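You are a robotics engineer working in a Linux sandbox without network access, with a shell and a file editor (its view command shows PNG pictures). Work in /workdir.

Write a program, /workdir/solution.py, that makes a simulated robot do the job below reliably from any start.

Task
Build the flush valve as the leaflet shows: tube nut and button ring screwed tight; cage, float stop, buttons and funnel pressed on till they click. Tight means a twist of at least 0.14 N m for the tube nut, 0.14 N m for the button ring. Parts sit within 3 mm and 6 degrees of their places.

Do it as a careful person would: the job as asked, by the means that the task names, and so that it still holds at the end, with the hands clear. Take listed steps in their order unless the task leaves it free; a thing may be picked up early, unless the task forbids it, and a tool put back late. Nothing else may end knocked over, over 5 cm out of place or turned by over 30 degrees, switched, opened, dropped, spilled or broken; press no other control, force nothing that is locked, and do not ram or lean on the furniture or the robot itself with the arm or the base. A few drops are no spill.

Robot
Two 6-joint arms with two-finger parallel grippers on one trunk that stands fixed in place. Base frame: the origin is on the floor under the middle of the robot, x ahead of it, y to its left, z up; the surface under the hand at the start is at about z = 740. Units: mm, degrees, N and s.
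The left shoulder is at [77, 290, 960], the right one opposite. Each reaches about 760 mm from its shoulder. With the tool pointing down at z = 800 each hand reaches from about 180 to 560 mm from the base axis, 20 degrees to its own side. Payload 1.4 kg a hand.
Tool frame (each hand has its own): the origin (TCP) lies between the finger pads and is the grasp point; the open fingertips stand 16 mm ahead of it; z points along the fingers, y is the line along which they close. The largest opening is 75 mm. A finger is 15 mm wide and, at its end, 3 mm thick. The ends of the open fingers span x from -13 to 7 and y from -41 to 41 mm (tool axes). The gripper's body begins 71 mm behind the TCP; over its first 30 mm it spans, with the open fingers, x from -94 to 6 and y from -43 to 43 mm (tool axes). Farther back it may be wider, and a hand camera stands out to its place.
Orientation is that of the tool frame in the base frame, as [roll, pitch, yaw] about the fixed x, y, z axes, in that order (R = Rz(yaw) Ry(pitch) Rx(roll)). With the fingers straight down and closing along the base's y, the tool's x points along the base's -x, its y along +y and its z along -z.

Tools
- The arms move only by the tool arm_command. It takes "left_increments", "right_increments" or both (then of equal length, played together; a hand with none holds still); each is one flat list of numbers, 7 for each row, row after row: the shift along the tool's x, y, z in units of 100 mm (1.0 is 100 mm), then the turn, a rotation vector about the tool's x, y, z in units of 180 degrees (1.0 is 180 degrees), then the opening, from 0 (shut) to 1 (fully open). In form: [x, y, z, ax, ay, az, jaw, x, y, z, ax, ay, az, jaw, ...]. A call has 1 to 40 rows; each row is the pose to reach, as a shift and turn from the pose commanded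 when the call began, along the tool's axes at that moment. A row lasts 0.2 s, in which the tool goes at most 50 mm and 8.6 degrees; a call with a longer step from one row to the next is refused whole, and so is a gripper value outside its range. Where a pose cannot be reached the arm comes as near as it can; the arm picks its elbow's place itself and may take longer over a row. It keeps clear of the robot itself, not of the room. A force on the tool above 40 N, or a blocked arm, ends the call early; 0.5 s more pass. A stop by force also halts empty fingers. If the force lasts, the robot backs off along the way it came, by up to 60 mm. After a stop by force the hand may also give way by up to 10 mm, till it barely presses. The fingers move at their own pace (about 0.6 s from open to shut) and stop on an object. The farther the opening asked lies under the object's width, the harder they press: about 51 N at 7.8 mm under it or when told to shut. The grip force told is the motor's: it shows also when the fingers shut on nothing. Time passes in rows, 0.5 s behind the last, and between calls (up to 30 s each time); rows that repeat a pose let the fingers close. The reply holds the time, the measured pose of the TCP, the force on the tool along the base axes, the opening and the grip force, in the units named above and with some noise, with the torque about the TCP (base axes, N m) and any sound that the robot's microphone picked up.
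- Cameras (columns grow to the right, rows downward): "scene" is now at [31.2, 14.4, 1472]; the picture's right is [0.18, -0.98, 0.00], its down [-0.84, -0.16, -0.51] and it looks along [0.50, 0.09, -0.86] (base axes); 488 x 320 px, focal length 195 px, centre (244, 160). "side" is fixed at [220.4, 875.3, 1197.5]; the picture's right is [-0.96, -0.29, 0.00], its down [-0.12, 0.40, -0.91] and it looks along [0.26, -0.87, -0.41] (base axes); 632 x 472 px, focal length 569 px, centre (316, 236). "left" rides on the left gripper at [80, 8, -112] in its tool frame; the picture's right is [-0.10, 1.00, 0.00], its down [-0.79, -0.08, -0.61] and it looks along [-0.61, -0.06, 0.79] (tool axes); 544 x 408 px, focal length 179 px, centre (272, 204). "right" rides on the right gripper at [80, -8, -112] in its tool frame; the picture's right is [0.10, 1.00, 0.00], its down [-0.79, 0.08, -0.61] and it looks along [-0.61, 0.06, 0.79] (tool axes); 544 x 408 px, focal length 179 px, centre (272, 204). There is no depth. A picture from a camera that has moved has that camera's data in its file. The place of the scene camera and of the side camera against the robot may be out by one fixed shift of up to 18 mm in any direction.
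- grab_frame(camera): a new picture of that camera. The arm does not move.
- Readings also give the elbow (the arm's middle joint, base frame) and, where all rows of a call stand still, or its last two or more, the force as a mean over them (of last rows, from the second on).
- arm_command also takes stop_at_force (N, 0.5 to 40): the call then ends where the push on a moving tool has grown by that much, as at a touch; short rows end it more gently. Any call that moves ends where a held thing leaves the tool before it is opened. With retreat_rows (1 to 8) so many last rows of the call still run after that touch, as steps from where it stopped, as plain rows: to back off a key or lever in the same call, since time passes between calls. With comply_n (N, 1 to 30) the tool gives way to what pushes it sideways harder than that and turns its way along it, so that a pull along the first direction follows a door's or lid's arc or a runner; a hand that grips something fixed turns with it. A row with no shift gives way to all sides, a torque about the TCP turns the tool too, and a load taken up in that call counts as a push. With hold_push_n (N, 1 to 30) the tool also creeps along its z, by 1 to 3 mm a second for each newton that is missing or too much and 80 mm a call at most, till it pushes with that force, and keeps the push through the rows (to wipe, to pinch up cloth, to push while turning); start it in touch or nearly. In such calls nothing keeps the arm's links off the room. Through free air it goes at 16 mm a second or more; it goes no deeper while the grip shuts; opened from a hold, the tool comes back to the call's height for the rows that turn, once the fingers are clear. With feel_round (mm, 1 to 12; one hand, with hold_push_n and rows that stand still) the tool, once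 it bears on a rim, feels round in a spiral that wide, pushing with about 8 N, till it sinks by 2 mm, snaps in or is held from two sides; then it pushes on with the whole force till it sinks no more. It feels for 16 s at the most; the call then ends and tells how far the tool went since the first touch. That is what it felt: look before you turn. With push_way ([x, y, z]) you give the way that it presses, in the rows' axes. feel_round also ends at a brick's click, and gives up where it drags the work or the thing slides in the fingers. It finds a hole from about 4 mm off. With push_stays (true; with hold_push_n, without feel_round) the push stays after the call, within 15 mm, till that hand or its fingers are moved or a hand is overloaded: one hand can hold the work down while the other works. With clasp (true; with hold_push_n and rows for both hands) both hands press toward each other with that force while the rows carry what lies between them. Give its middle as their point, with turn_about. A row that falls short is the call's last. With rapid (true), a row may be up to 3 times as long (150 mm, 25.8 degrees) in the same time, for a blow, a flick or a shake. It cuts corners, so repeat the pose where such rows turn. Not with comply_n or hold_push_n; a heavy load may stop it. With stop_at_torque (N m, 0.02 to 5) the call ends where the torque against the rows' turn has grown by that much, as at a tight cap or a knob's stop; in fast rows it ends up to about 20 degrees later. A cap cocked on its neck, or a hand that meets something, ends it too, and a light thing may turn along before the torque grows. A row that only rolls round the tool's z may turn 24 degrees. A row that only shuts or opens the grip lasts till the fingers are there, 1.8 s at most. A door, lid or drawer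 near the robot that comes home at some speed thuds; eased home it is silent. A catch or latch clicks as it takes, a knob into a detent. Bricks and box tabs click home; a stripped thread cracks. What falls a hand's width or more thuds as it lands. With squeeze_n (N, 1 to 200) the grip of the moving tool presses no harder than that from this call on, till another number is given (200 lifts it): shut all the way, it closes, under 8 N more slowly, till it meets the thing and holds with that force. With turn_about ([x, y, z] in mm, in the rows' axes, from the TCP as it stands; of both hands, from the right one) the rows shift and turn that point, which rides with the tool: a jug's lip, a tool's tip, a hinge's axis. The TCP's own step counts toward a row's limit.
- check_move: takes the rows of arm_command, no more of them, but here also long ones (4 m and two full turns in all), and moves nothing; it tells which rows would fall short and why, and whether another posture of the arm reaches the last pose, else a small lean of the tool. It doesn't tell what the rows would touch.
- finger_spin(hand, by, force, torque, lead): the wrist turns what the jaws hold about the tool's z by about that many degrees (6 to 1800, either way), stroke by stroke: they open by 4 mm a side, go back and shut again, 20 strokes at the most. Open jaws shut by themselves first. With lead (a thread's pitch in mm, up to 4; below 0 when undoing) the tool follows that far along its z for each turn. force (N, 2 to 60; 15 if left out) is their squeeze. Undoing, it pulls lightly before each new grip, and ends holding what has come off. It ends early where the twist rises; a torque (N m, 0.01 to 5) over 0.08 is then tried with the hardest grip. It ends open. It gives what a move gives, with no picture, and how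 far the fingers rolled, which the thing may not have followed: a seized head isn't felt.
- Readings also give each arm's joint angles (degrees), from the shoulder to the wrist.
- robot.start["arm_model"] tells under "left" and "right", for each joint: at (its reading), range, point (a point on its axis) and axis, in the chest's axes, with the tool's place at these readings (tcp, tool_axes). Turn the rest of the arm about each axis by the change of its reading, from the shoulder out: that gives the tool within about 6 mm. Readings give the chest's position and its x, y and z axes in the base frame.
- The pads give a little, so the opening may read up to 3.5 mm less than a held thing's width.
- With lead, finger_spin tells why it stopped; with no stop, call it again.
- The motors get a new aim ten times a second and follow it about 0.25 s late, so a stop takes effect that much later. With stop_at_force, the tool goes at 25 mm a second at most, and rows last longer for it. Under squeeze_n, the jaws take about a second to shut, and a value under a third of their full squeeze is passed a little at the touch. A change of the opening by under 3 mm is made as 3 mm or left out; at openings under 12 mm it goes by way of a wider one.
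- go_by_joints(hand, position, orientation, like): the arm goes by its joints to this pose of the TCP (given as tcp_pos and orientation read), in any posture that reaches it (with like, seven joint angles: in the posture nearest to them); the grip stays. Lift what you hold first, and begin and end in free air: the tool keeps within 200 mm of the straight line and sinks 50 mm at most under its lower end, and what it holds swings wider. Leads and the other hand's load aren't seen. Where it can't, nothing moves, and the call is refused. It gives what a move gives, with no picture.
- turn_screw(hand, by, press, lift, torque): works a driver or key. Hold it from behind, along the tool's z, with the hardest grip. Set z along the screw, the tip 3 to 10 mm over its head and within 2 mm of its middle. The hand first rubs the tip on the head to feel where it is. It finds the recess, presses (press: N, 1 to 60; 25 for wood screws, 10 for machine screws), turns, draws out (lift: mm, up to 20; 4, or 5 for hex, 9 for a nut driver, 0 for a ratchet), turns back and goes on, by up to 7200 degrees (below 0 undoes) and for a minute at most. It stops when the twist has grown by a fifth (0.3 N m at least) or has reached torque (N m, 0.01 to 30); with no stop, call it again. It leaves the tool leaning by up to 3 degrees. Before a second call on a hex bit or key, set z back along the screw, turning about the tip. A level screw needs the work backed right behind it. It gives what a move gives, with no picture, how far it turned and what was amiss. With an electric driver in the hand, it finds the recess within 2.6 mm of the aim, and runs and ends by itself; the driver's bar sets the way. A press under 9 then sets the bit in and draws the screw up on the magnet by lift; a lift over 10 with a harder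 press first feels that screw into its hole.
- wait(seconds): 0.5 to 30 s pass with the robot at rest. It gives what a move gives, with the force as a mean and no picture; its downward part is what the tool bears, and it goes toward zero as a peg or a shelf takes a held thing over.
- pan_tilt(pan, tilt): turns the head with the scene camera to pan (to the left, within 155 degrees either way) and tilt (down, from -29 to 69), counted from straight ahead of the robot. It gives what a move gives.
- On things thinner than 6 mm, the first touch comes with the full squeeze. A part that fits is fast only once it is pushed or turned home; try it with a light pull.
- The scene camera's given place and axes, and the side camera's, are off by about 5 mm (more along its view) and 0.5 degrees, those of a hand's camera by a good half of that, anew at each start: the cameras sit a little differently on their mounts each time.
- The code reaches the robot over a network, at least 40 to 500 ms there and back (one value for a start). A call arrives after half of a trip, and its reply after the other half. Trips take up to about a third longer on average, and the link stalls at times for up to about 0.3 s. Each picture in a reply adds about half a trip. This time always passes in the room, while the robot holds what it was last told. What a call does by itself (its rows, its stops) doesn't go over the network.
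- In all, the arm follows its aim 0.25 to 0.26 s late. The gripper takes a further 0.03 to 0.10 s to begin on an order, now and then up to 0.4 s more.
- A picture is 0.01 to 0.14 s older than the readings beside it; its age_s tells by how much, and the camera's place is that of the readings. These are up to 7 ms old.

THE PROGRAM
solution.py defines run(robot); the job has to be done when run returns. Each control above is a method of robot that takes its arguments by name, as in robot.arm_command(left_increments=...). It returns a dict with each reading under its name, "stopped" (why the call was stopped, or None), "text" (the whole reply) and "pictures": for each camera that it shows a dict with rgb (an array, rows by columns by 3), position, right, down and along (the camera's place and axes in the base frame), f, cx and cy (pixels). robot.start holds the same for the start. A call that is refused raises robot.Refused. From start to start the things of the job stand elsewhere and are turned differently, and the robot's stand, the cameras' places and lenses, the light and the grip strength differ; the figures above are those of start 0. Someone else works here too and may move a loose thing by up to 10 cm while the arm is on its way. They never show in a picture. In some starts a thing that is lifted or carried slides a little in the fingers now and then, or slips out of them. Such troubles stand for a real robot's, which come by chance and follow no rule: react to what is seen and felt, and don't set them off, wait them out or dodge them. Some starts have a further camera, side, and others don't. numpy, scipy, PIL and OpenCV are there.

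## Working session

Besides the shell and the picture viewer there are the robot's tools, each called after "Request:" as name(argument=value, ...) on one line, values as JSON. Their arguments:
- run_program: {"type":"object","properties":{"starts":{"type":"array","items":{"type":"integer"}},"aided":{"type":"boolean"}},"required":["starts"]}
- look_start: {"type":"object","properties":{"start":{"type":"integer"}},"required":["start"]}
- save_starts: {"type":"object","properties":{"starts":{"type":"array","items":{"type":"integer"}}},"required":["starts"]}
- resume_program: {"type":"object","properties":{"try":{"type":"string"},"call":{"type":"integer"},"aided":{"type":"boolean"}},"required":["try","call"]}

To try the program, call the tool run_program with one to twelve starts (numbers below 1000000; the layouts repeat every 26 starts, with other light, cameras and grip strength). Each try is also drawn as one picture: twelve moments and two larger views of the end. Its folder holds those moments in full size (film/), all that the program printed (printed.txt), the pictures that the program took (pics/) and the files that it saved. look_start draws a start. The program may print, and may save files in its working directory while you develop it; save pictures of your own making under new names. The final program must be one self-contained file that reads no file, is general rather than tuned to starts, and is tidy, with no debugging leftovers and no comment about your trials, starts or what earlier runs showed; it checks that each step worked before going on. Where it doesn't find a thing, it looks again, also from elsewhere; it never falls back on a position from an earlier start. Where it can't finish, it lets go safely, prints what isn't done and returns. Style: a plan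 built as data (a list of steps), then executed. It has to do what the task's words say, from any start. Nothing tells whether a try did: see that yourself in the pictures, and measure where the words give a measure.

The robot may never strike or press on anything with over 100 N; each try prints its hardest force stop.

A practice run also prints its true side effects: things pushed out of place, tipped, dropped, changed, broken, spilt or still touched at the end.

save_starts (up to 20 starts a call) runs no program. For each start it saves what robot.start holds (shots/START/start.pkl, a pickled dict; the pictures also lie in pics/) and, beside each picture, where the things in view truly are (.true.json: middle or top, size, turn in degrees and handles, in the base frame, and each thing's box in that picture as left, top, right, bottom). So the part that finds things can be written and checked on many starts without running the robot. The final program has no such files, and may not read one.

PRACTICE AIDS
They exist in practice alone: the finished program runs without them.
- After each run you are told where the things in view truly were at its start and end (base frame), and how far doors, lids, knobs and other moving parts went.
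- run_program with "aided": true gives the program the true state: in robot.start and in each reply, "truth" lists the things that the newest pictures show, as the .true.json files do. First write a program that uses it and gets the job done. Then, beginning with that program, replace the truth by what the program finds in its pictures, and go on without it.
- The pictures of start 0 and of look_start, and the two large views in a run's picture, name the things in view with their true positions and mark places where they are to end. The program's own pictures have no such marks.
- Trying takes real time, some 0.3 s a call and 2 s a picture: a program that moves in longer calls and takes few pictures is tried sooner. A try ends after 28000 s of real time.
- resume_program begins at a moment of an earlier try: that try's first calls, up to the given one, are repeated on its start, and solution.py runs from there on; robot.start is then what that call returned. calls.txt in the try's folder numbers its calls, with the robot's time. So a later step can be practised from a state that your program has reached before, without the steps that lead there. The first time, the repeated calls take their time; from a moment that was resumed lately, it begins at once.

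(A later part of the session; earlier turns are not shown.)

```bash
cd /workdir && ls && wc -l src/*.py && cat src/a_geo.py src/b_solid.py
```

```text
__pycache__
build.py
core.py
dv.py
exp_all.py
exp_screw.py
fake.py
fit.pkl
fit.py
fit2.py
fk.sh
harness.py
kin_test.py
lg.sh
mont.py
ov.py
pics
runs
shots
solution.py
src
start0
t1.py
t10.py
t11.py
t12.py
t13.py
t14.py
t2.py
t3.py
t4.py
t5.py
t6.py
t7.py
t8.py
t9.py
tab.py
tfake.py
v
v1.py
v2.py
xerr.py
xerr2.py
xfing.py
xfit.py
xlib.py
xmod.py
xvis.py
  160 src/a_geo.py
  254 src/b_solid.py
  109 src/c_parts.py
  184 src/d_picture.py
  241 src/e_belief.py
  139 src/f_arms.py
  245 src/g_scene.py
   93 src/h_find.py
  225 src/i_skills.py
  197 src/j_build.py
 1847 total
"""Builds the flush valve with two soft arms.

The hand cameras follow the edges of the parts.  One Kalman filter holds the poses of all parts and
the errors of both arms, so every picture also calibrates the arm that took it.  Grips, viewpoints and
paths are chosen by a search against a collision model.  PLAN lists the steps; run() executes them.
Units: mm, degrees (radians inside the filter), N.  Poses are 4 x 4 matrices.
"""
from copy import copy
from dataclasses import dataclass, field
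from functools import cached_property, lru_cache
from itertools import islice

import cv2
import numpy as np
from scipy.spatial import ConvexHull
from scipy.spatial.transform import Rotation

cv2.setNumThreads(1)
rad, deg, norm = np.radians, np.degrees, np.linalg.norm
TABLE = 739.8
SIDE = {'left': 1, 'right': -1}
OTHER = {'left': 'right', 'right': 'left'}


# ---------------------------------------------------------------- poses

def shift(x=0.0, y=0.0, z=0.0):
    x, y, z = np.broadcast_arrays(x, y, z)
    T = np.tile(np.eye(4), x.shape + (1, 1))
    T[..., 0, 3], T[..., 1, 3], T[..., 2, 3] = x, y, z
    return T


def turn(axis, angle):
    angle = rad(np.asarray(angle, float))
    i, j = {'x': (1, 2), 'y': (2, 0), 'z': (0, 1)}[axis]
    T = np.tile(np.eye(4), angle.shape + (1, 1))
    T[..., i, i] = T[..., j, j] = np.cos(angle)
    T[..., j, i], T[..., i, j] = np.sin(angle), -np.sin(angle)
    return T


def pose(R, p):
    T = np.eye(4)
    T[:3, :3], T[:3, 3] = R, p
    return T


def inv(T):
    out = np.array(T)
    out[..., :3, :3] = np.swapaxes(T[..., :3, :3], -1, -2)
    out[..., :3, 3:] = -out[..., :3, :3] @ T[..., :3, 3:]
    return out


def carry(T, points):
    """The points, given in the frame T, in the outer frame."""
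    points = np.asarray(points, float)
    origin = T[..., :3, 3] if points.ndim == 1 or T.ndim == 2 else T[..., None, :3, 3]
    return points @ np.swapaxes(T[..., :3, :3], -1, -2) + origin


def exp(x):
    return pose(Rotation.from_rotvec(x[3:]).as_matrix(), x[:3])


def log(T):
    return np.r_[T[:3, 3], Rotation.from_matrix(T[:3, :3]).as_rotvec()]


def adjoint(T):
    A = np.zeros((6, 6))
    A[:3, :3] = A[3:, 3:] = T[:3, :3]
    A[:3, 3:] = np.cross(T[:3, 3], T[:3, :3].T).T
    return A


def unit(v):
    return v / np.maximum(norm(v, axis=-1, keepdims=True), 1e-12)


def wrap(angle):
    return (angle + 180) % 360 - 180


def bearing(v):
    return deg(np.arctan2(v[..., 1], v[..., 0]))


def tilt(T):
    return deg(np.arccos(np.clip(T[..., 2, 2], -1, 1)))


def down(heading, lean):
    """Fingers down, the camera behind them as seen along the heading; a positive lean points them ahead."""
    return turn('z', heading) @ turn('y', 180 - np.asarray(lean, float))


def lifted(T, mm):
    """The tool moved upward, square to the line along which its fingers close."""
    up = unit([0, 0, 1] - T[..., 2:3, 1] * T[..., :3, 1])
    return shift(*np.moveaxis(mm * up, -1, 0)) @ T


def between(A, B, fractions):
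    x = log(inv(A) @ B)
    return np.array([A @ exp(x * f) for f in fractions])


# ---------------------------------------------------------------- arms

JOINT_MIN = np.array([-148, -88, 22, -88, 2, -118.0])
JOINT_MAX = np.array([173, 118, 175, 88, 178, 118.0])
UPPER_ARM, FOREARM, FOREARM_BEND = 264.0, np.hypot(245, 60), deg(np.arctan2(60, 245))
WRIST_TO_TOOL = np.array([44, 0, 166.3])


def shoulder(hand):
    return np.array([60, 300.0 * SIDE[hand], 960])


def links(hand, q):
    """The frames after each of the six joints; the last is the tool's."""
    s, q = SIDE[hand], np.moveaxis(np.asarray(q, float), -1, 0)
    a = shift(*shoulder(hand)) @ turn('z', -s * q[0])
    b = a @ shift(20) @ turn('y', q[1])
    c = b @ shift(z=UPPER_ARM) @ turn('y', q[2] - 90)
    d = c @ shift(245, 0, 60) @ turn('y', q[3] - 90)
    e = d @ shift(z=-74) @ turn('x', s * (q[4] - 90))
    return a, b, c, d, e, e @ down(s * q[5], 0) @ shift(*WRIST_TO_TOOL)


def joint_screws(hand, q):
    """Where the joints lie and the axes about which they turn."""
    s, frames = SIDE[hand], links(hand, q)
    a, b, c, d, e, _ = frames
    axes = [-s * a[..., :3, 2], b[..., :3, 1], c[..., :3, 1], d[..., :3, 1], s * e[..., :3, 0], s * e[..., :3, 2]]
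    return np.stack([f[..., :3, 3] for f in (a, b, c, d, e, e)], -2), np.stack(axes, -2), frames[-1]


def joints_for(hand, T):
    """The joint angles that put the tool at T; the elbow is straight where T is out of reach."""
    s = SIDE[hand]
    wrist = T[..., :3, 3] - T[..., :3, :3] @ WRIST_TO_TOOL - shoulder(hand)
    swing = bearing(wrist)
    M = turn('z', -swing) @ T @ turn('y', 180)
    pitch = np.arctan2(M[..., 0, 2], M[..., 2, 2])
    r = np.hypot(wrist[..., 0], wrist[..., 1]) - 20 + 74 * np.sin(pitch)
    z = wrist[..., 2] + 74 * np.cos(pitch)
    d = np.hypot(r, z)
    rise = np.arccos(np.clip((UPPER_ARM ** 2 + d * d - FOREARM ** 2) / (2 * UPPER_ARM * d), -1, 1))
    fold = np.arccos(np.clip((UPPER_ARM ** 2 + FOREARM ** 2 - d * d) / (2 * UPPER_ARM * FOREARM), -1, 1))
    q2, q3 = deg(np.arctan2(r, z) - rise), 180 - deg(fold) + FOREARM_BEND
    return np.stack([-s * swing, q2, q3, wrap(deg(pitch) + 180 - q2 - q3),
                     90 - s * deg(np.arcsin(np.clip(M[..., 1, 2], -1, 1))),
                     s * deg(np.arctan2(M[..., 1, 0], M[..., 1, 1]))], -1)


def joint_margin(q):
    return np.minimum(q - JOINT_MIN, JOINT_MAX - q).min(-1)


# ---------------------------------------------------------------- solids

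class Block:
    """A convex body, given by its corners."""

    def __init__(self, corners):
        self.hull = ConvexHull(np.array(corners, float))
        planes = self.hull.equations
        self.planes = planes[np.unique(planes.round(4), axis=0, return_index=True)[1]]
        self.corners = self.hull.points[self.hull.vertices]

    def distance(self, P):
        return (P @ self.planes[:, :3].T + self.planes[:, 3]).max(-1)

    def hides(self, P, D):
        a, b = P @ self.planes[:, :3].T + self.planes[:, 3], D @ self.planes[:, :3].T
        t = -a / np.where(abs(b) < 1e-9, 1e-9, b)
        return np.where(b <= -1e-9, t, 0).max(1).clip(0) < np.where(b > -1e-9, t, 1).min(1).clip(None, 1)

    def creases(self):
        """Rows of point, tangent, the normals of both faces, length and whether the crease stands out."""
        hull, rows = self.hull, []
        for i, (face, neighbours) in enumerate(zip(hull.simplices, hull.neighbors)):
            for k, j in enumerate(neighbours):
                m, n = hull.equations[i, :3], hull.equations[j, :3]
                if i < j and m @ n < 0.999:
                    a, b = hull.points[np.delete(face, k)]
                    count = int(np.clip(norm(b - a) / 2.5, 2, 30))
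                    rows += [np.r_[a + (b - a) * (t + 0.5) / count, unit(b - a), m, n, norm(b - a) / count, 1]
                             for t in range(count)]
        return np.array(rows)

    def skin(self, step):
        points = []
        for a, b, c in self.hull.points[self.hull.simplices]:
            n = int(max(norm(a - b), norm(b - c), norm(c - a)) / step * 2) + 1
            u, v = np.mgrid[:n + 1, :n + 1].reshape(2, -1, 1) / n
            points.append((a + u * (b - a) + v * (c - a))[(u + v)[:, 0] < 1.001])
        return np.vstack([self.corners, self.creases()[:, :3]] + points)


class Lathe:
    """A turned body about an upright axis through (x, y); its profile of (radius, height) runs anticlockwise."""

    def __init__(self, profile, x=0.0, y=0.0):
        self.at, self.profile = np.array([x, y, 0.0]), np.array(profile, float)
        self.side = np.roll(self.profile, -1, 0) - self.profile
        self.normal = unit(self.side[:, ::-1] * [1, -1])
        (r, z), (dr, dz) = self.profile.T, self.side.T
        self.cones = np.c_[r, z, dr, np.where(abs(dz) > 1e-3, dz, 1e-3)][(r > 0) | (r + dr > 0)]
        self.bands = np.c_[np.maximum(r, r + dr), z, z + dz][dz > 0]
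        self.corners = np.array([self.at + [a * r.max(), b * r.max(), c]
                                 for a in (-1, 1) for b in (-1, 1) for c in (z.min(), z.max())])

    def distance(self, P):
        r, z = np.hypot(P[..., 0] - self.at[0], P[..., 1] - self.at[1]), P[..., 2]
        bore, nearest = self.profile[:, 0].min() or -99, np.inf
        for radius, low, high in self.bands:
            a, b = np.maximum(r - radius, bore - r), np.maximum(z - high, low - z)
            nearest = np.minimum(nearest, np.hypot(a.clip(0), b.clip(0)) + np.maximum(a, b).clip(None, 0))
        return nearest

    def hides(self, P, D):
        r, z, dr, dz = self.cones.T
        (x, y, h), (u, v, w) = (P - self.at).T[..., None], D.T[..., None]
        r0, r1 = r + dr / dz * (h - z), dr / dz * w
        a, b = u * u + v * v - r1 * r1 + 1e-12, x * u + y * v - r0 * r1
        square = b * b - a * (x * x + y * y - r0 * r0)
        root, hit = np.sqrt(square.clip(0)), False
        for t in ((-b - root) / a, (-b + root) / a):
            along = (h - z + t * w) / dz
            hit = hit | (square > 0) & (t > 0) & (t < 1) & (along >= 0) & (along <= 1)
        return hit.any(1)

    def circle(self, r, z, count):
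        a = (np.arange(count) + 0.5) * 2 * np.pi / count
        out = np.c_[np.cos(a), np.sin(a), 0 * a]
        return self.at + r * out + [0, 0, z], out

    def creases(self):
        rows = []
        for i, (r, z) in enumerate(self.profile):
            if r > 0:
                count = int(np.clip(2.5 * r, 20, 64))
                P, out = self.circle(r, z, count)
                m, n = (out * k[0] + [0, 0, k[1]] for k in self.normal[[i - 1, i]])
                convex = self.side[i - 1] @ self.normal[i] >= 0
                rows.append(np.c_[P, np.cross([0, 0, 1], out), m, n,
                                  np.tile([2 * np.pi * r / count, convex], (count, 1))])
        return np.vstack(rows)

    def flanks(self):
        """Rows of axis x, y, radius, height, normal, hand and length for the two lines of the outline."""
        rows = []
        for start, side, normal in zip(self.profile, self.side, self.normal):
            if normal[0] > 0.5 and side[1] > 2:
                count = int(np.clip(side[1] / 2, 2, 24))
                rows += [np.r_[self.at[:2], start + side * (t + 0.5) / count, normal, sign, norm(side) / count]
                         for t in range(count) for sign in (-1, 1)]
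        return np.reshape(rows, (-1, 8))

    def skin(self, step):
        return np.vstack([self.circle(*(start + side * t), int(7 * start[0] / step) + 6)[0]
                          for start, side in zip(self.profile, self.side)
                          for t in np.linspace(0, 1, int(norm(side) / step) + 1, endpoint=False)])


class Solid:
    """Blocks and lathes that move as one, for seeing and for keeping clear."""

    def __init__(self, *pieces):
        self.pieces = pieces
        self.corners = np.vstack([p.corners for p in pieces])
        self.middle = (self.corners.min(0) + self.corners.max(0)) / 2
        self.radius = norm(self.corners - self.middle, axis=1).max()

    @cached_property
    def creases(self):
        return np.vstack([p.creases() for p in self.pieces])

    @cached_property
    def flanks(self):
        return np.vstack([np.zeros((0, 8))] + [p.flanks() for p in self.pieces if isinstance(p, Lathe)])

    @cached_property
    def skin(self):
        """Points on the surface, about 7 mm apart."""
        P = np.vstack([p.skin(7.0) for p in self.pieces])
        P = P[self.distance(P) > -1.5]
        return P[np.sort(np.unique((P / 6).round(), axis=0, return_index=True)[1])]

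    @cached_property
    def extremes(self):
        P = np.vstack([p.corners if isinstance(p, Block) else p.creases()[:, :3] for p in self.pieces])
        return P[ConvexHull(P).vertices]

    @cached_property
    def clusters(self):
        """The skin in equal groups, with a ball round each."""
        groups = [np.vstack([self.skin] + [p.corners for p in self.pieces if isinstance(p, Block)])]
        while len(groups[0]) > 30:
            ordered = [g[g[:, np.ptp(g, axis=0).argmax()].argsort()] for g in groups]
            groups = [half for g in ordered for half in (g[:(len(g) + 1) // 2], g[len(g) // 2:])]
        groups = np.array(groups)
        centres = (groups.min(1) + groups.max(1)) / 2
        return groups, centres, norm(groups - centres[:, None], axis=2).max(1)

    def distance(self, P):
        return np.min([p.distance(P) for p in self.pieces], axis=0)

    def hides(self, P, eye):
        D = eye - P
        t = np.clip(((self.middle - P) * D).sum(1) / (D * D).sum(1), 0, 1)
        hidden = norm(P + t[:, None] * D - self.middle, axis=1) < self.radius
        if hidden.any():
            P, D = P[hidden], D[hidden]
            hidden[hidden] = np.any([p.hides(P, D) for p in self.pieces], axis=0)
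        return hidden

    def edges(self, eye):
        """Points, tangents, outward directions, lengths and outline flags of the edges that face the eye."""
        E = self.creases
        view = unit(eye - E[:, :3])
        facing = np.sort([(E[:, 6:9] * view).sum(1), (E[:, 9:12] * view).sum(1)], axis=0)
        x, y, r, z, nr, nz, sign, length = self.flanks.T
        k = (r - nz / nr * (eye[2] - z)) / np.hypot(eye[0] - x, eye[1] - y).clip(1e-6)
        a = np.arctan2(eye[1] - y, eye[0] - x) + sign * np.arccos(k.clip(-1, 1))
        c, s = np.cos(a), np.sin(a)
        keep = np.r_[np.where(E[:, 13] > 0, facing[1], facing[0]) > 0.02, abs(k) < 0.98]
        return [column[keep] for column in (
            np.r_[E[:, :3], np.c_[x + r * c, y + r * s, z]],
            np.r_[E[:, 3:6], np.c_[-nz * c, -nz * s, nr]],
            np.r_[unit(E[:, 6:9] + E[:, 9:12]), np.c_[nr * c, nr * s, nz]],
            np.r_[E[:, 12], length],
            np.r_[facing[0] <= 0.02, np.ones(len(k), bool)])]


def box(x, y, z):
    return Block([(a, b, c) for a in x for b in y for c in z])


def sleeve(radius, bore, low, high, x=0.0):
    return Lathe([(bore, low), (radius, low), (radius, high), (bore, high)], x)


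# ---------------------------------------------------------------- the robot's shape

FINGER = (((7.3, 16, 2.4), (-2, 16, 2.4), (-13, 6, 4.3), (-30, -12.8, 7.8), (7, -12.8, 7.8)),
          ((7, -12.8, 7.8), (-30, -12.8, 7.8), (-66, -47, 22), (7, -47, 22)))


class Fingers:
    """The outline of both fingers as the hand's own camera sees it; it tells how the camera sits on its mount."""
    LINE = np.array([(-43.95, 1.98, -30), (-15.04, 0.07, 2.39), (-0.78, 0.08, 16), (7.42, 1.77, 16), (6.56, 7.8, -12.79),
                     (7.05, 15.79, -33)])

    def __init__(self, opening):
        rows = [np.r_[a + (b - a) * (k + 0.5) / count + [0, opening / 2, 0], unit(b - a), outward, norm(b - a) / count]
                for a, b, count, outward in zip(self.LINE, self.LINE[1:], (14, 5, 2, 8, 12),
                                                ((0, -1, 0), (0, -1, 0), (1, 0, 1), (0, 1, 0), (0, 1, 0)))
                for k in range(count)]
        self.rows = np.vstack([rows, rows * np.r_[np.tile([1, -1, 1], 3), 1]])

    def edges(self, eye):
        return self.rows[:, :3], self.rows[:, 3:6], self.rows[:, 6:9], self.rows[:, 9], self.rows[:, 9] > 0

    def hides(self, P, eye):
        return np.zeros(len(P), bool)


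def finger_blocks(opening, corners):
    return [Block([(x, s * (opening / 2 + y), z) for x, z, thick in corners for y in (0, thick)]) for s in (-1, 1)]


@lru_cache(maxsize=None)
def gripper(hand, opening):
    """The fingertips, the rest of the gripper, and the camera on its stalk."""
    y, half = 8 * SIDE[hand], opening / 2 + 23
    return (Solid(*finger_blocks(opening, FINGER[0])),
            Solid(*finger_blocks(opening, FINGER[1]), box((-92, 8), (-half, half), (-60, -45)),
                  box((-94, 8), (-46, 46), (-86, -58)), sleeve(30, 0, -190, -86, -44),
                  box((-140, -44), (-30, 30), (-205, -135))),
            Solid(box((-20, 75), (-10, 10), (-128, -112)), box((70, 99), (y - 13, y + 13), (-135, -105))))


ARM_LINKS = ((1, Solid(box((-42, 42), (-42, 42), (-40, 305)))),
             (2, Solid(Block([(x, y, z + h) for x, z in ((0, 60), (275, 60)) for y in (-38, 38) for h in (-38, 36)]))),
             (3, Solid(box((-34, 34), (-38, 38), (-75, 32)))))
TRUNK = Solid(box((-300, 165), (-390, 390), (700, 895)), box((-80, 40), (-50, 50), (895, 1500)),
              *(box((5, 115), (y - 55, y + 55), (895, 1000)) for y in (-300, 300)))
FAR = 30.0


def clearance(solid, poses, obstacles):
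    """For each pose, the gap between the solid and the obstacles (pairs of solid and pose), up to FAR."""
    groups, centres, radii = solid.clusters
    gaps, centres = np.full(len(poses), FAR), carry(poses, centres)
    for obstacle, T in obstacles:
        k, g = np.nonzero(norm(centres - carry(T, obstacle.middle), axis=2) - radii < obstacle.radius + FAR)
        if len(k):
            near = obstacle.distance(carry(inv(T), centres[k, g])) - radii[g] < gaps[k]
            k, g, M = k[near], g[near], inv(T) @ poses
            for i in range(0, len(k), 2000):
                a, b = k[i:i + 2000], g[i:i + 2000]
                np.minimum.at(gaps, a, obstacle.distance(carry(M[a], groups[b])).min(1))
    return gaps


def headroom(solid, poses):
    """How far the solid's lowest point is above the table."""
    lowest = poses[..., 2, 3] + (poses[..., 2, :3] @ solid.extremes.T).min(-1)
    return lowest - TABLE
```

```bash
cd /workdir && cat src/c_parts.py src/d_picture.py
```

```text
# ---------------------------------------------------------------- the parts

SOCKET_X, ROD_X, BLUE_X, GREEN_X = 64.0, -50.0, -9.8, 12.1


def peg(radius, low, high, bevel, x=0.0):
    return Lathe([(0, low), (radius, low), (radius, high - bevel), (radius - bevel, high), (0, high)], x)


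def knob(radius, height, bore):
    return Lathe([(0, 10), (bore, 10), (bore, 0.8), (bore + 0.8, 0), (radius, 0), (radius, height - 1.5),
                  (radius - 1.5, height), (0, height)])


SHAPES = {
    'foot': Solid(sleeve(36, 0, 0, 16), Lathe([(29.4, 16), (33, 16), (33, 24), (30.6, 24), (29.4, 22.8)]),
                  peg(5, 16, 72, 1.1), peg(8, 15.5, 50, 0.3, ROD_X), peg(4, 50, 100, 1, ROD_X),
                  Lathe([(13.2, 15.8), (16.5, 15.8), (16.5, 34), (14.1, 34), (13.2, 33)], SOCKET_X),
                  box((-65.7, -32), (-14.6, 14.6), (0.3, 15.3)), box((30, 82.9), (-18.7, 18.7), (0.3, 15.6))),
    'tube': Solid(sleeve(13, 9.2, 0, 134)),
    'nut': Solid(Lathe([(16.8, 0), (20.9, 0), (20.9, 15), (13.3, 15), (13.3, 10), (16.8, 10)])),
    'seal': Solid(Lathe([(5.3, 0), (23.9, 0), (23.9, 3.8), (9.5, 3.8), (9.5, 13.8), (5.3, 13.8)])),
    'piston': Solid(Lathe([(5.4, 0), (22, 0), (22, 3.9), (11, 3.9), (11, 66.5), (9.5, 68), (0, 68), (0, 60), (5.4, 60)])),
    'ring float': Solid(sleeve(21.9, 11.6, 0, 30)),
    'cage': Solid(sleeve(28.9, 26.5, 0, 9.7), sleeve(28.9, 26.5, 29.7, 99.8)),
    'side float': Solid(sleeve(14.8, 4.4, 0, 28)),
    'float stop': Solid(knob(7.9, 17.1, 4.2)),
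    'cover': Solid(Lathe([(0, 0), (24.3, 0), (25.2, 1), (25.2, 7.8), (28.9, 7.8), (28.9, 13.7), (21.9, 13.7), (21.9, 21.8),
                          (0, 21.8)]),
                   sleeve(18, 14.4, 7.9, 13.7, SOCKET_X), box((27, 48), (-7, 7), (8, 13.6)),
                   peg(3.45, 21.8, 30.8, 0.7, BLUE_X), peg(2.45, 21.8, 30.8, 0.7, GREEN_X)),
    'button ring': Solid(sleeve(27.9, 22.6, 0, 15)),
    'large button': Solid(knob(10.4, 19, 3.7)),
    'small button': Solid(knob(7.4, 19, 2.7)),
    'funnel': Solid(Lathe([(13.3, 0), (16.4, 0), (16.4, 14.8), (20.9, 26), (17.7, 26), (13.3, 14.8)])),
}
COLOUR = {'foot': 'grey', 'tube': 'white', 'nut': 'black', 'seal': 'red', 'piston': 'blue', 'ring float': 'yellow',
          'cage': 'white', 'side float': 'green', 'float stop': 'orange', 'cover': 'grey', 'button ring': 'chrome',
          'large button': 'chrome', 'small button': 'chrome', 'funnel': 'blue'}
KEYED = ('foot', 'cover')         # all other parts are round
KNOBS = ('float stop', 'large button', 'small button')

# Where a part is gripped: height on its axis, width there, how far along the fingers the pads meet it,
# and False if that grip serves only to move it over the table.
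GRIPS = {'foot': [(50, 10, 4)], 'tube': [(108, 26, 7)], 'nut': [(9.5, 41.8, 9)], 'seal': [(10, 19, 11.5)],
         'piston': [(50, 22, 7)], 'ring float': [(19, 43.8, 7)], 'cage': [(82, 57.8, 4)],
         'side float': [(17, 29.6, 7)], 'float stop': [(10, 15.8, 10), (9, 15.8, 13)],
         'cover': [(18.5, 43.8, 12.5), (10.5, 57.8, 9, False)], 'button ring': [(9.5, 55.8, 10)],
         'large button': [(13, 20.8, 11.5)], 'small button': [(12.5, 14.8, 13)], 'funnel': [(25, 41.8, 7)]}
SQUEEZE = {'seal': 2.5}
LEANS, HEADINGS = np.arange(-180, 180, 5.0), np.arange(-180, 180, 15.0)
PAD_X = 1.5


@dataclass(frozen=True)
class Grasp:
    lean: float
    height: float
    width: float
    depth: float
    mounts: bool = True

    def tool(self, heading):
        """The tool's pose in the part's frame; leaning fingers sit higher, so that their corners reach no lower."""
        tips = np.array([(x - PAD_X, z - self.depth) for x, z, _ in FINGER[0][:3]])
        dip = (tips @ [np.sin(rad(self.lean)), np.cos(rad(self.lean))]).max() - tips[0, 1]
        raised = self.height + max(dip, 0) * (abs(self.lean) < 55)
        return shift(z=raised) @ down(heading, self.lean) @ shift(-PAD_X, 0, -self.depth)

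    @property
    def pads(self):
        """Where in the tool's frame the pads meet the part."""
        return shift(PAD_X, 0, self.depth)

    def opening(self, spare):
        return min(round(self.width + 2 * spare), 75)


@lru_cache(maxsize=None)
def grasps(name):
    """The grasps of a part, and for each of them and each heading whether the open hand is clear of the part."""
    every, clear = [], []
    for grip in GRIPS[name]:
        here = [Grasp(lean, *grip) for lean in LEANS]
        poses = np.array([g.tool(HEADINGS if name in KEYED else HEADINGS[:1]) for g in here])
        tips, *rest = (clearance(solid, poses.reshape(-1, 4, 4), [(SHAPES[name], np.eye(4))]).reshape(len(here), -1)
                       for solid in gripper('left', here[0].opening(4)))
        every += here
        clear += list(np.broadcast_to((tips > 0.3) & (np.min(rest, axis=0) > 3), (len(here), len(HEADINGS))))
    return every, np.array(clear)


@lru_cache(maxsize=None)
def rests(name):
    """The poses in which a part can rest on the table with its middle over the origin; upright comes first."""
    solid, found = SHAPES[name], [np.eye(4)]
    if name not in KEYED:
        r, z = np.vstack([piece.profile for piece in solid.pieces]).T
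        hull = ConvexHull(np.c_[np.r_[r, -r], np.r_[z, z]])
        for (a, b), (nr, nz, _) in zip(hull.points[hull.simplices], hull.equations):
            if nr > -0.01 and nz > -0.99 and norm(b - a) > 11:
                found.append(turn('y', 180 - deg(np.arctan2(nr, nz))))
    return [shift(*-carry(R, solid.middle)[:2], TABLE - carry(R, solid.extremes)[:, 2].min()) @ R for R in found]


def lying(T):
    return 20 < tilt(T) < 160


# ---------------------------------------------------------------- pictures

HUES = {'red': (2, 12, 0.5), 'orange': (23, 11, 0.66), 'yellow': (48, 13, 0.62), 'green': (125, 40, 0.35),
        'blue': (220, 25, 0.5)}
WOOD = np.array([1.0, 0.83, 0.58])


def ramp(x, zero, one):
    return np.clip((x - zero) / (one - zero), 0, 1)


@dataclass
class Edges:
    """The visible edges of a solid: points in its own frame, pixels, outward normals and lengths in the picture."""
    points: np.ndarray
    pixels: np.ndarray
    normals: np.ndarray
    length: np.ndarray
    outline: np.ndarray
    seen: float

    @property
    def size(self):
        return np.ptp(self.pixels, axis=0).max()

    @property
    def weight(self):
        return self.length * np.where(self.outline, 1, 0.5)


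class Picture:
    def __init__(self, shot):
        self.focal, self.centre = shot['f'], np.array([shot['cx'], shot['cy']]) - 0.5
        self.rgb = shot['rgb'].astype(np.float32)
        self.extent = np.array(self.rgb.shape[1::-1])
        axes = Rotation.from_matrix(np.array([shot['right'], shot['down'], shot['along']]).T)
        self.stated = pose(axes.as_matrix(), shot['position'])
        self.tints = {}

    def project(self, X):
        return X[..., :2] / X[..., 2:].clip(1) * self.focal + self.centre

    def on_level(self, camera, pixels, z):
        """Where the rays through the pixels come down to the height z."""
        flat = (np.asarray(pixels) - self.centre) / self.focal
        ray = flat @ camera[:3, :2].T + camera[:3, 2]
        return camera[:3, 3] + ray * (z - camera[2, 3]) / ray[..., 2:].clip(None, -0.01)

    def inside(self, pixels, border=3):
        return ((pixels > border) & (pixels < self.extent - 1 - border)).all(-1)

    @staticmethod
    def sample(image, pixels, how=cv2.INTER_LINEAR):
        grid = pixels.astype(np.float32).reshape(len(pixels), -1, 2)
        values = cv2.remap(image, grid, None, how, borderMode=cv2.BORDER_REPLICATE)
        return values.reshape(pixels.shape[:-1] + image.shape[2:])

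    @cached_property
    def smooth(self):
        return cv2.GaussianBlur(self.rgb, (0, 0), 0.7)

    @cached_property
    def grain(self):
        """The direction of the edge at each pixel as a doubled angle, of length 1 where the edge is clear."""
        gx, gy = (cv2.Sobel(self.smooth, -1, *order, scale=1 / 8) for order in ((1, 0), (0, 1)))
        xx, yy, xy = (cv2.transform(a * b, np.ones((1, 3))) for a, b in ((gx, gx), (gy, gy), (gx, gy)))
        return np.dstack([xx - yy, 2 * xy]) / (xx + yy + 25)[..., None]

    @cached_property
    def hsv(self):
        """Hue, saturation and value, with the colour cast taken out by the look of the table."""
        h, s, v = cv2.split(cv2.cvtColor(self.smooth[::4, ::4] / 255, cv2.COLOR_RGB2HSV))
        wood = (h > 22) & (h < 55) & (s > 0.28) & (s < 0.6) & (v > 0.25) & (v < 0.95)
        table = np.median(self.smooth[::4, ::4][wood], axis=0) if wood.mean() > 0.04 else 170 * WOOD
        return cv2.split(cv2.cvtColor(self.smooth * np.float32(WOOD / table), cv2.COLOR_RGB2HSV))

    @cached_property
    def oddness(self):
        """How unlike the table round it each pixel is, from 0 to 1."""
        small = self.smooth[::4, ::4].astype(np.uint8)
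        around = cv2.resize(cv2.medianBlur(small, 13), tuple(self.extent)).astype(np.float32)
        ratio = cv2.log((self.smooth + 10) / (around + 10))
        hue = cv2.magnitude(ratio[..., 0] - ratio[..., 1], ratio[..., 2] - ratio[..., 1])
        light = ratio[..., 1] - cv2.GaussianBlur(ratio[..., 1], (0, 0), 3)
        return np.maximum(ramp(hue, 0.05, 0.14), ramp(abs(light), 0.06, 0.2))

    def tint(self, colour):
        """How well each pixel fits a colour, from 0 to 1."""
        if colour not in self.tints:
            h, s, v = self.hsv
            if colour in HUES:
                hue, width, vivid = HUES[colour]
                fit = ramp(abs(wrap(h - hue)), width + 3, width - 3) * ramp(s, vivid - 0.06, vivid + 0.06)
                fit *= ramp(v, 0.1, 0.2)
            elif colour in ('black', 'dark'):
                fit = ramp(v, 0.45, 0.25) if colour == 'black' else ramp(v, 0.8, 0.55)
            elif colour == 'white':
                fit = ramp(s, 0.32, 0.2) * ramp(v, 0.45, 0.7)
            elif colour == 'grey':
                fit = np.maximum(ramp(s, 0.3, 0.18), (abs(h - 215) < 40) & (s < 0.45)) * ramp(v, 0.12, 0.22)
            elif colour == 'wood':
                fit = ramp(abs(h - 36), 18, 12) * ramp(s, 0.24, 0.34) * ramp(s, 0.68, 0.6)
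            else:
                fit = self.oddness
            self.tints[colour] = fit.astype(np.float32)
        return self.tints[colour]

    def edges(self, camera, solid, T, screens=()):
        """The edges of a solid at T that neither it nor the screens, pairs of solid and pose, hide."""
        M, eye = inv(camera) @ T, carry(inv(T), camera[:3, 3])
        points, tangents, outward, length, outline = solid.edges(eye)
        X = carry(M, points)
        pixels = self.project(X)
        lifted = points + 0.1 * outward + unit(eye - points)
        free = ~solid.hides(lifted, eye)
        keep = free & (X[:, 2] > 20) & self.inside(pixels)
        for screen, S in screens:
            if keep.any():
                keep[keep] = ~screen.hides(carry(inv(S) @ T, lifted[keep]), carry(inv(S), camera[:3, 3]))
        if keep.sum() < 10:
            return None
        X, pixels = X[keep], pixels[keep]
        along, out = (100 * (self.project(X + 0.01 * v[keep] @ M[:3, :3].T) - pixels) for v in (tangents, outward))
        normals = unit(along)[:, ::-1] * [1, -1]
        normals *= np.where((normals * out).sum(1) < 0, -1, 1)[:, None]
        return Edges(points[keep], pixels, normals, length[keep] * norm(along, axis=1), outline[keep],
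                     length[keep].sum() / length[free].sum())

    def scores(self, edges, colour, reach):
        """How well the edges and the colour within them fit at each shift of up to reach pixels."""
        low, high = np.floor(edges.pixels.min(0)).astype(int) - 4, np.ceil(edges.pixels.max(0)).astype(int) + 5
        width, height = high - low
        (nx, ny), weight = edges.normals.T, edges.weight / edges.weight.sum()
        rim = weight * edges.outline / max(weight @ edges.outline, 1e-6) * 0.6

        def splat(pixels, values):
            corner, image = np.floor(pixels).astype(int), 0
            for step in ((0, 0), (0, 1), (1, 0), (1, 1)):
                x, y = (corner + step - low).T
                image += np.bincount(y * width + x, values * (1 - abs(pixels - corner - step)).prod(1), width * height)
            return image.reshape(height, width)

        def window(image):
            return cv2.warpAffine(image, np.float32([[1, 0, reach - low[0]], [0, 1, reach - low[1]]]),
                                  (width + 2 * reach, height + 2 * reach), flags=cv2.INTER_NEAREST)

        kernel = np.dstack([splat(edges.pixels, weight * (nx * nx - ny * ny)), splat(edges.pixels, weight * 2 * nx * ny),
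                            splat(edges.pixels - 1.3 * edges.normals, rim) - splat(edges.pixels + 2 * edges.normals, rim)])
        return cv2.matchTemplate(np.dstack([window(self.grain), window(self.tint(colour))]),
                                 kernel.astype(np.float32), cv2.TM_CCORR)

    def match(self, edges, spread):
        """For each edge point, how far out the likeliest step in colour lies, and how strong it is."""
        reach = np.ceil(min(2.5 * np.max(spread), 9)) + 1
        steps = np.arange(-reach, reach + 0.1, 0.5)
        line = edges.pixels[:, None] + edges.normals[:, None] * steps[:, None]
        aside = (edges.normals[:, ::-1] * [1, -1])[:, None]
        values = sum(self.sample(self.rgb, line + k * aside, cv2.INTER_CUBIC) for k in (-0.8, 0, 0.8)) / 3
        slope, steps = norm(values[:, 2:] - values[:, :-2], axis=2), steps[2:-2]
        before, here, after = slope[:, :-2], slope[:, 1:-1], slope[:, 2:]
        merit = ((here >= before) & (here > after) & (here > 5)) * np.sqrt(here)
        merit = merit * np.exp(-0.5 * (steps / np.reshape(spread, (-1, 1))) ** 2)
        best = np.arange(len(merit)), merit.argmax(1)
        a, b, c = before[best], here[best], after[best]
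        found = merit[best] > 0
        return found * (steps[best[1]] + 0.25 * (a - c) / np.minimum(a - 2 * b + c, -1e-6)), found * b

    def gain(self, M, points, normals):
        """Pixels along the normals for each small move of the solid, which stands at M before the camera."""
        X = carry(M, points)
        g = np.c_[normals, -(normals * X[:, :2]).sum(1) / X[:, 2]] * self.focal / X[:, 2:] @ M[:3, :3]
        return np.c_[g, np.cross(points, g)]

    def agreement(self, edges, colour):
        """The share of the edges that the picture bears out, and the share of the inside that has the colour."""
        offset, strength = self.match(edges, 1.0)
        (nx, ny), grain = edges.normals.T, self.sample(self.grain, edges.pixels)
        aligned = grain[:, 0] * (nx * nx - ny * ny) + grain[:, 1] * 2 * nx * ny > 0.5 * norm(grain, axis=1)
        hit = (strength > 0) * aligned * ramp(abs(offset), 1.3, 0.5)
        inside = self.sample(self.tint(colour), edges.pixels - 1.3 * edges.normals)
        return (np.average(hit, weights=edges.weight),
                np.average(inside, weights=edges.length * (edges.outline + 1e-3)))
```

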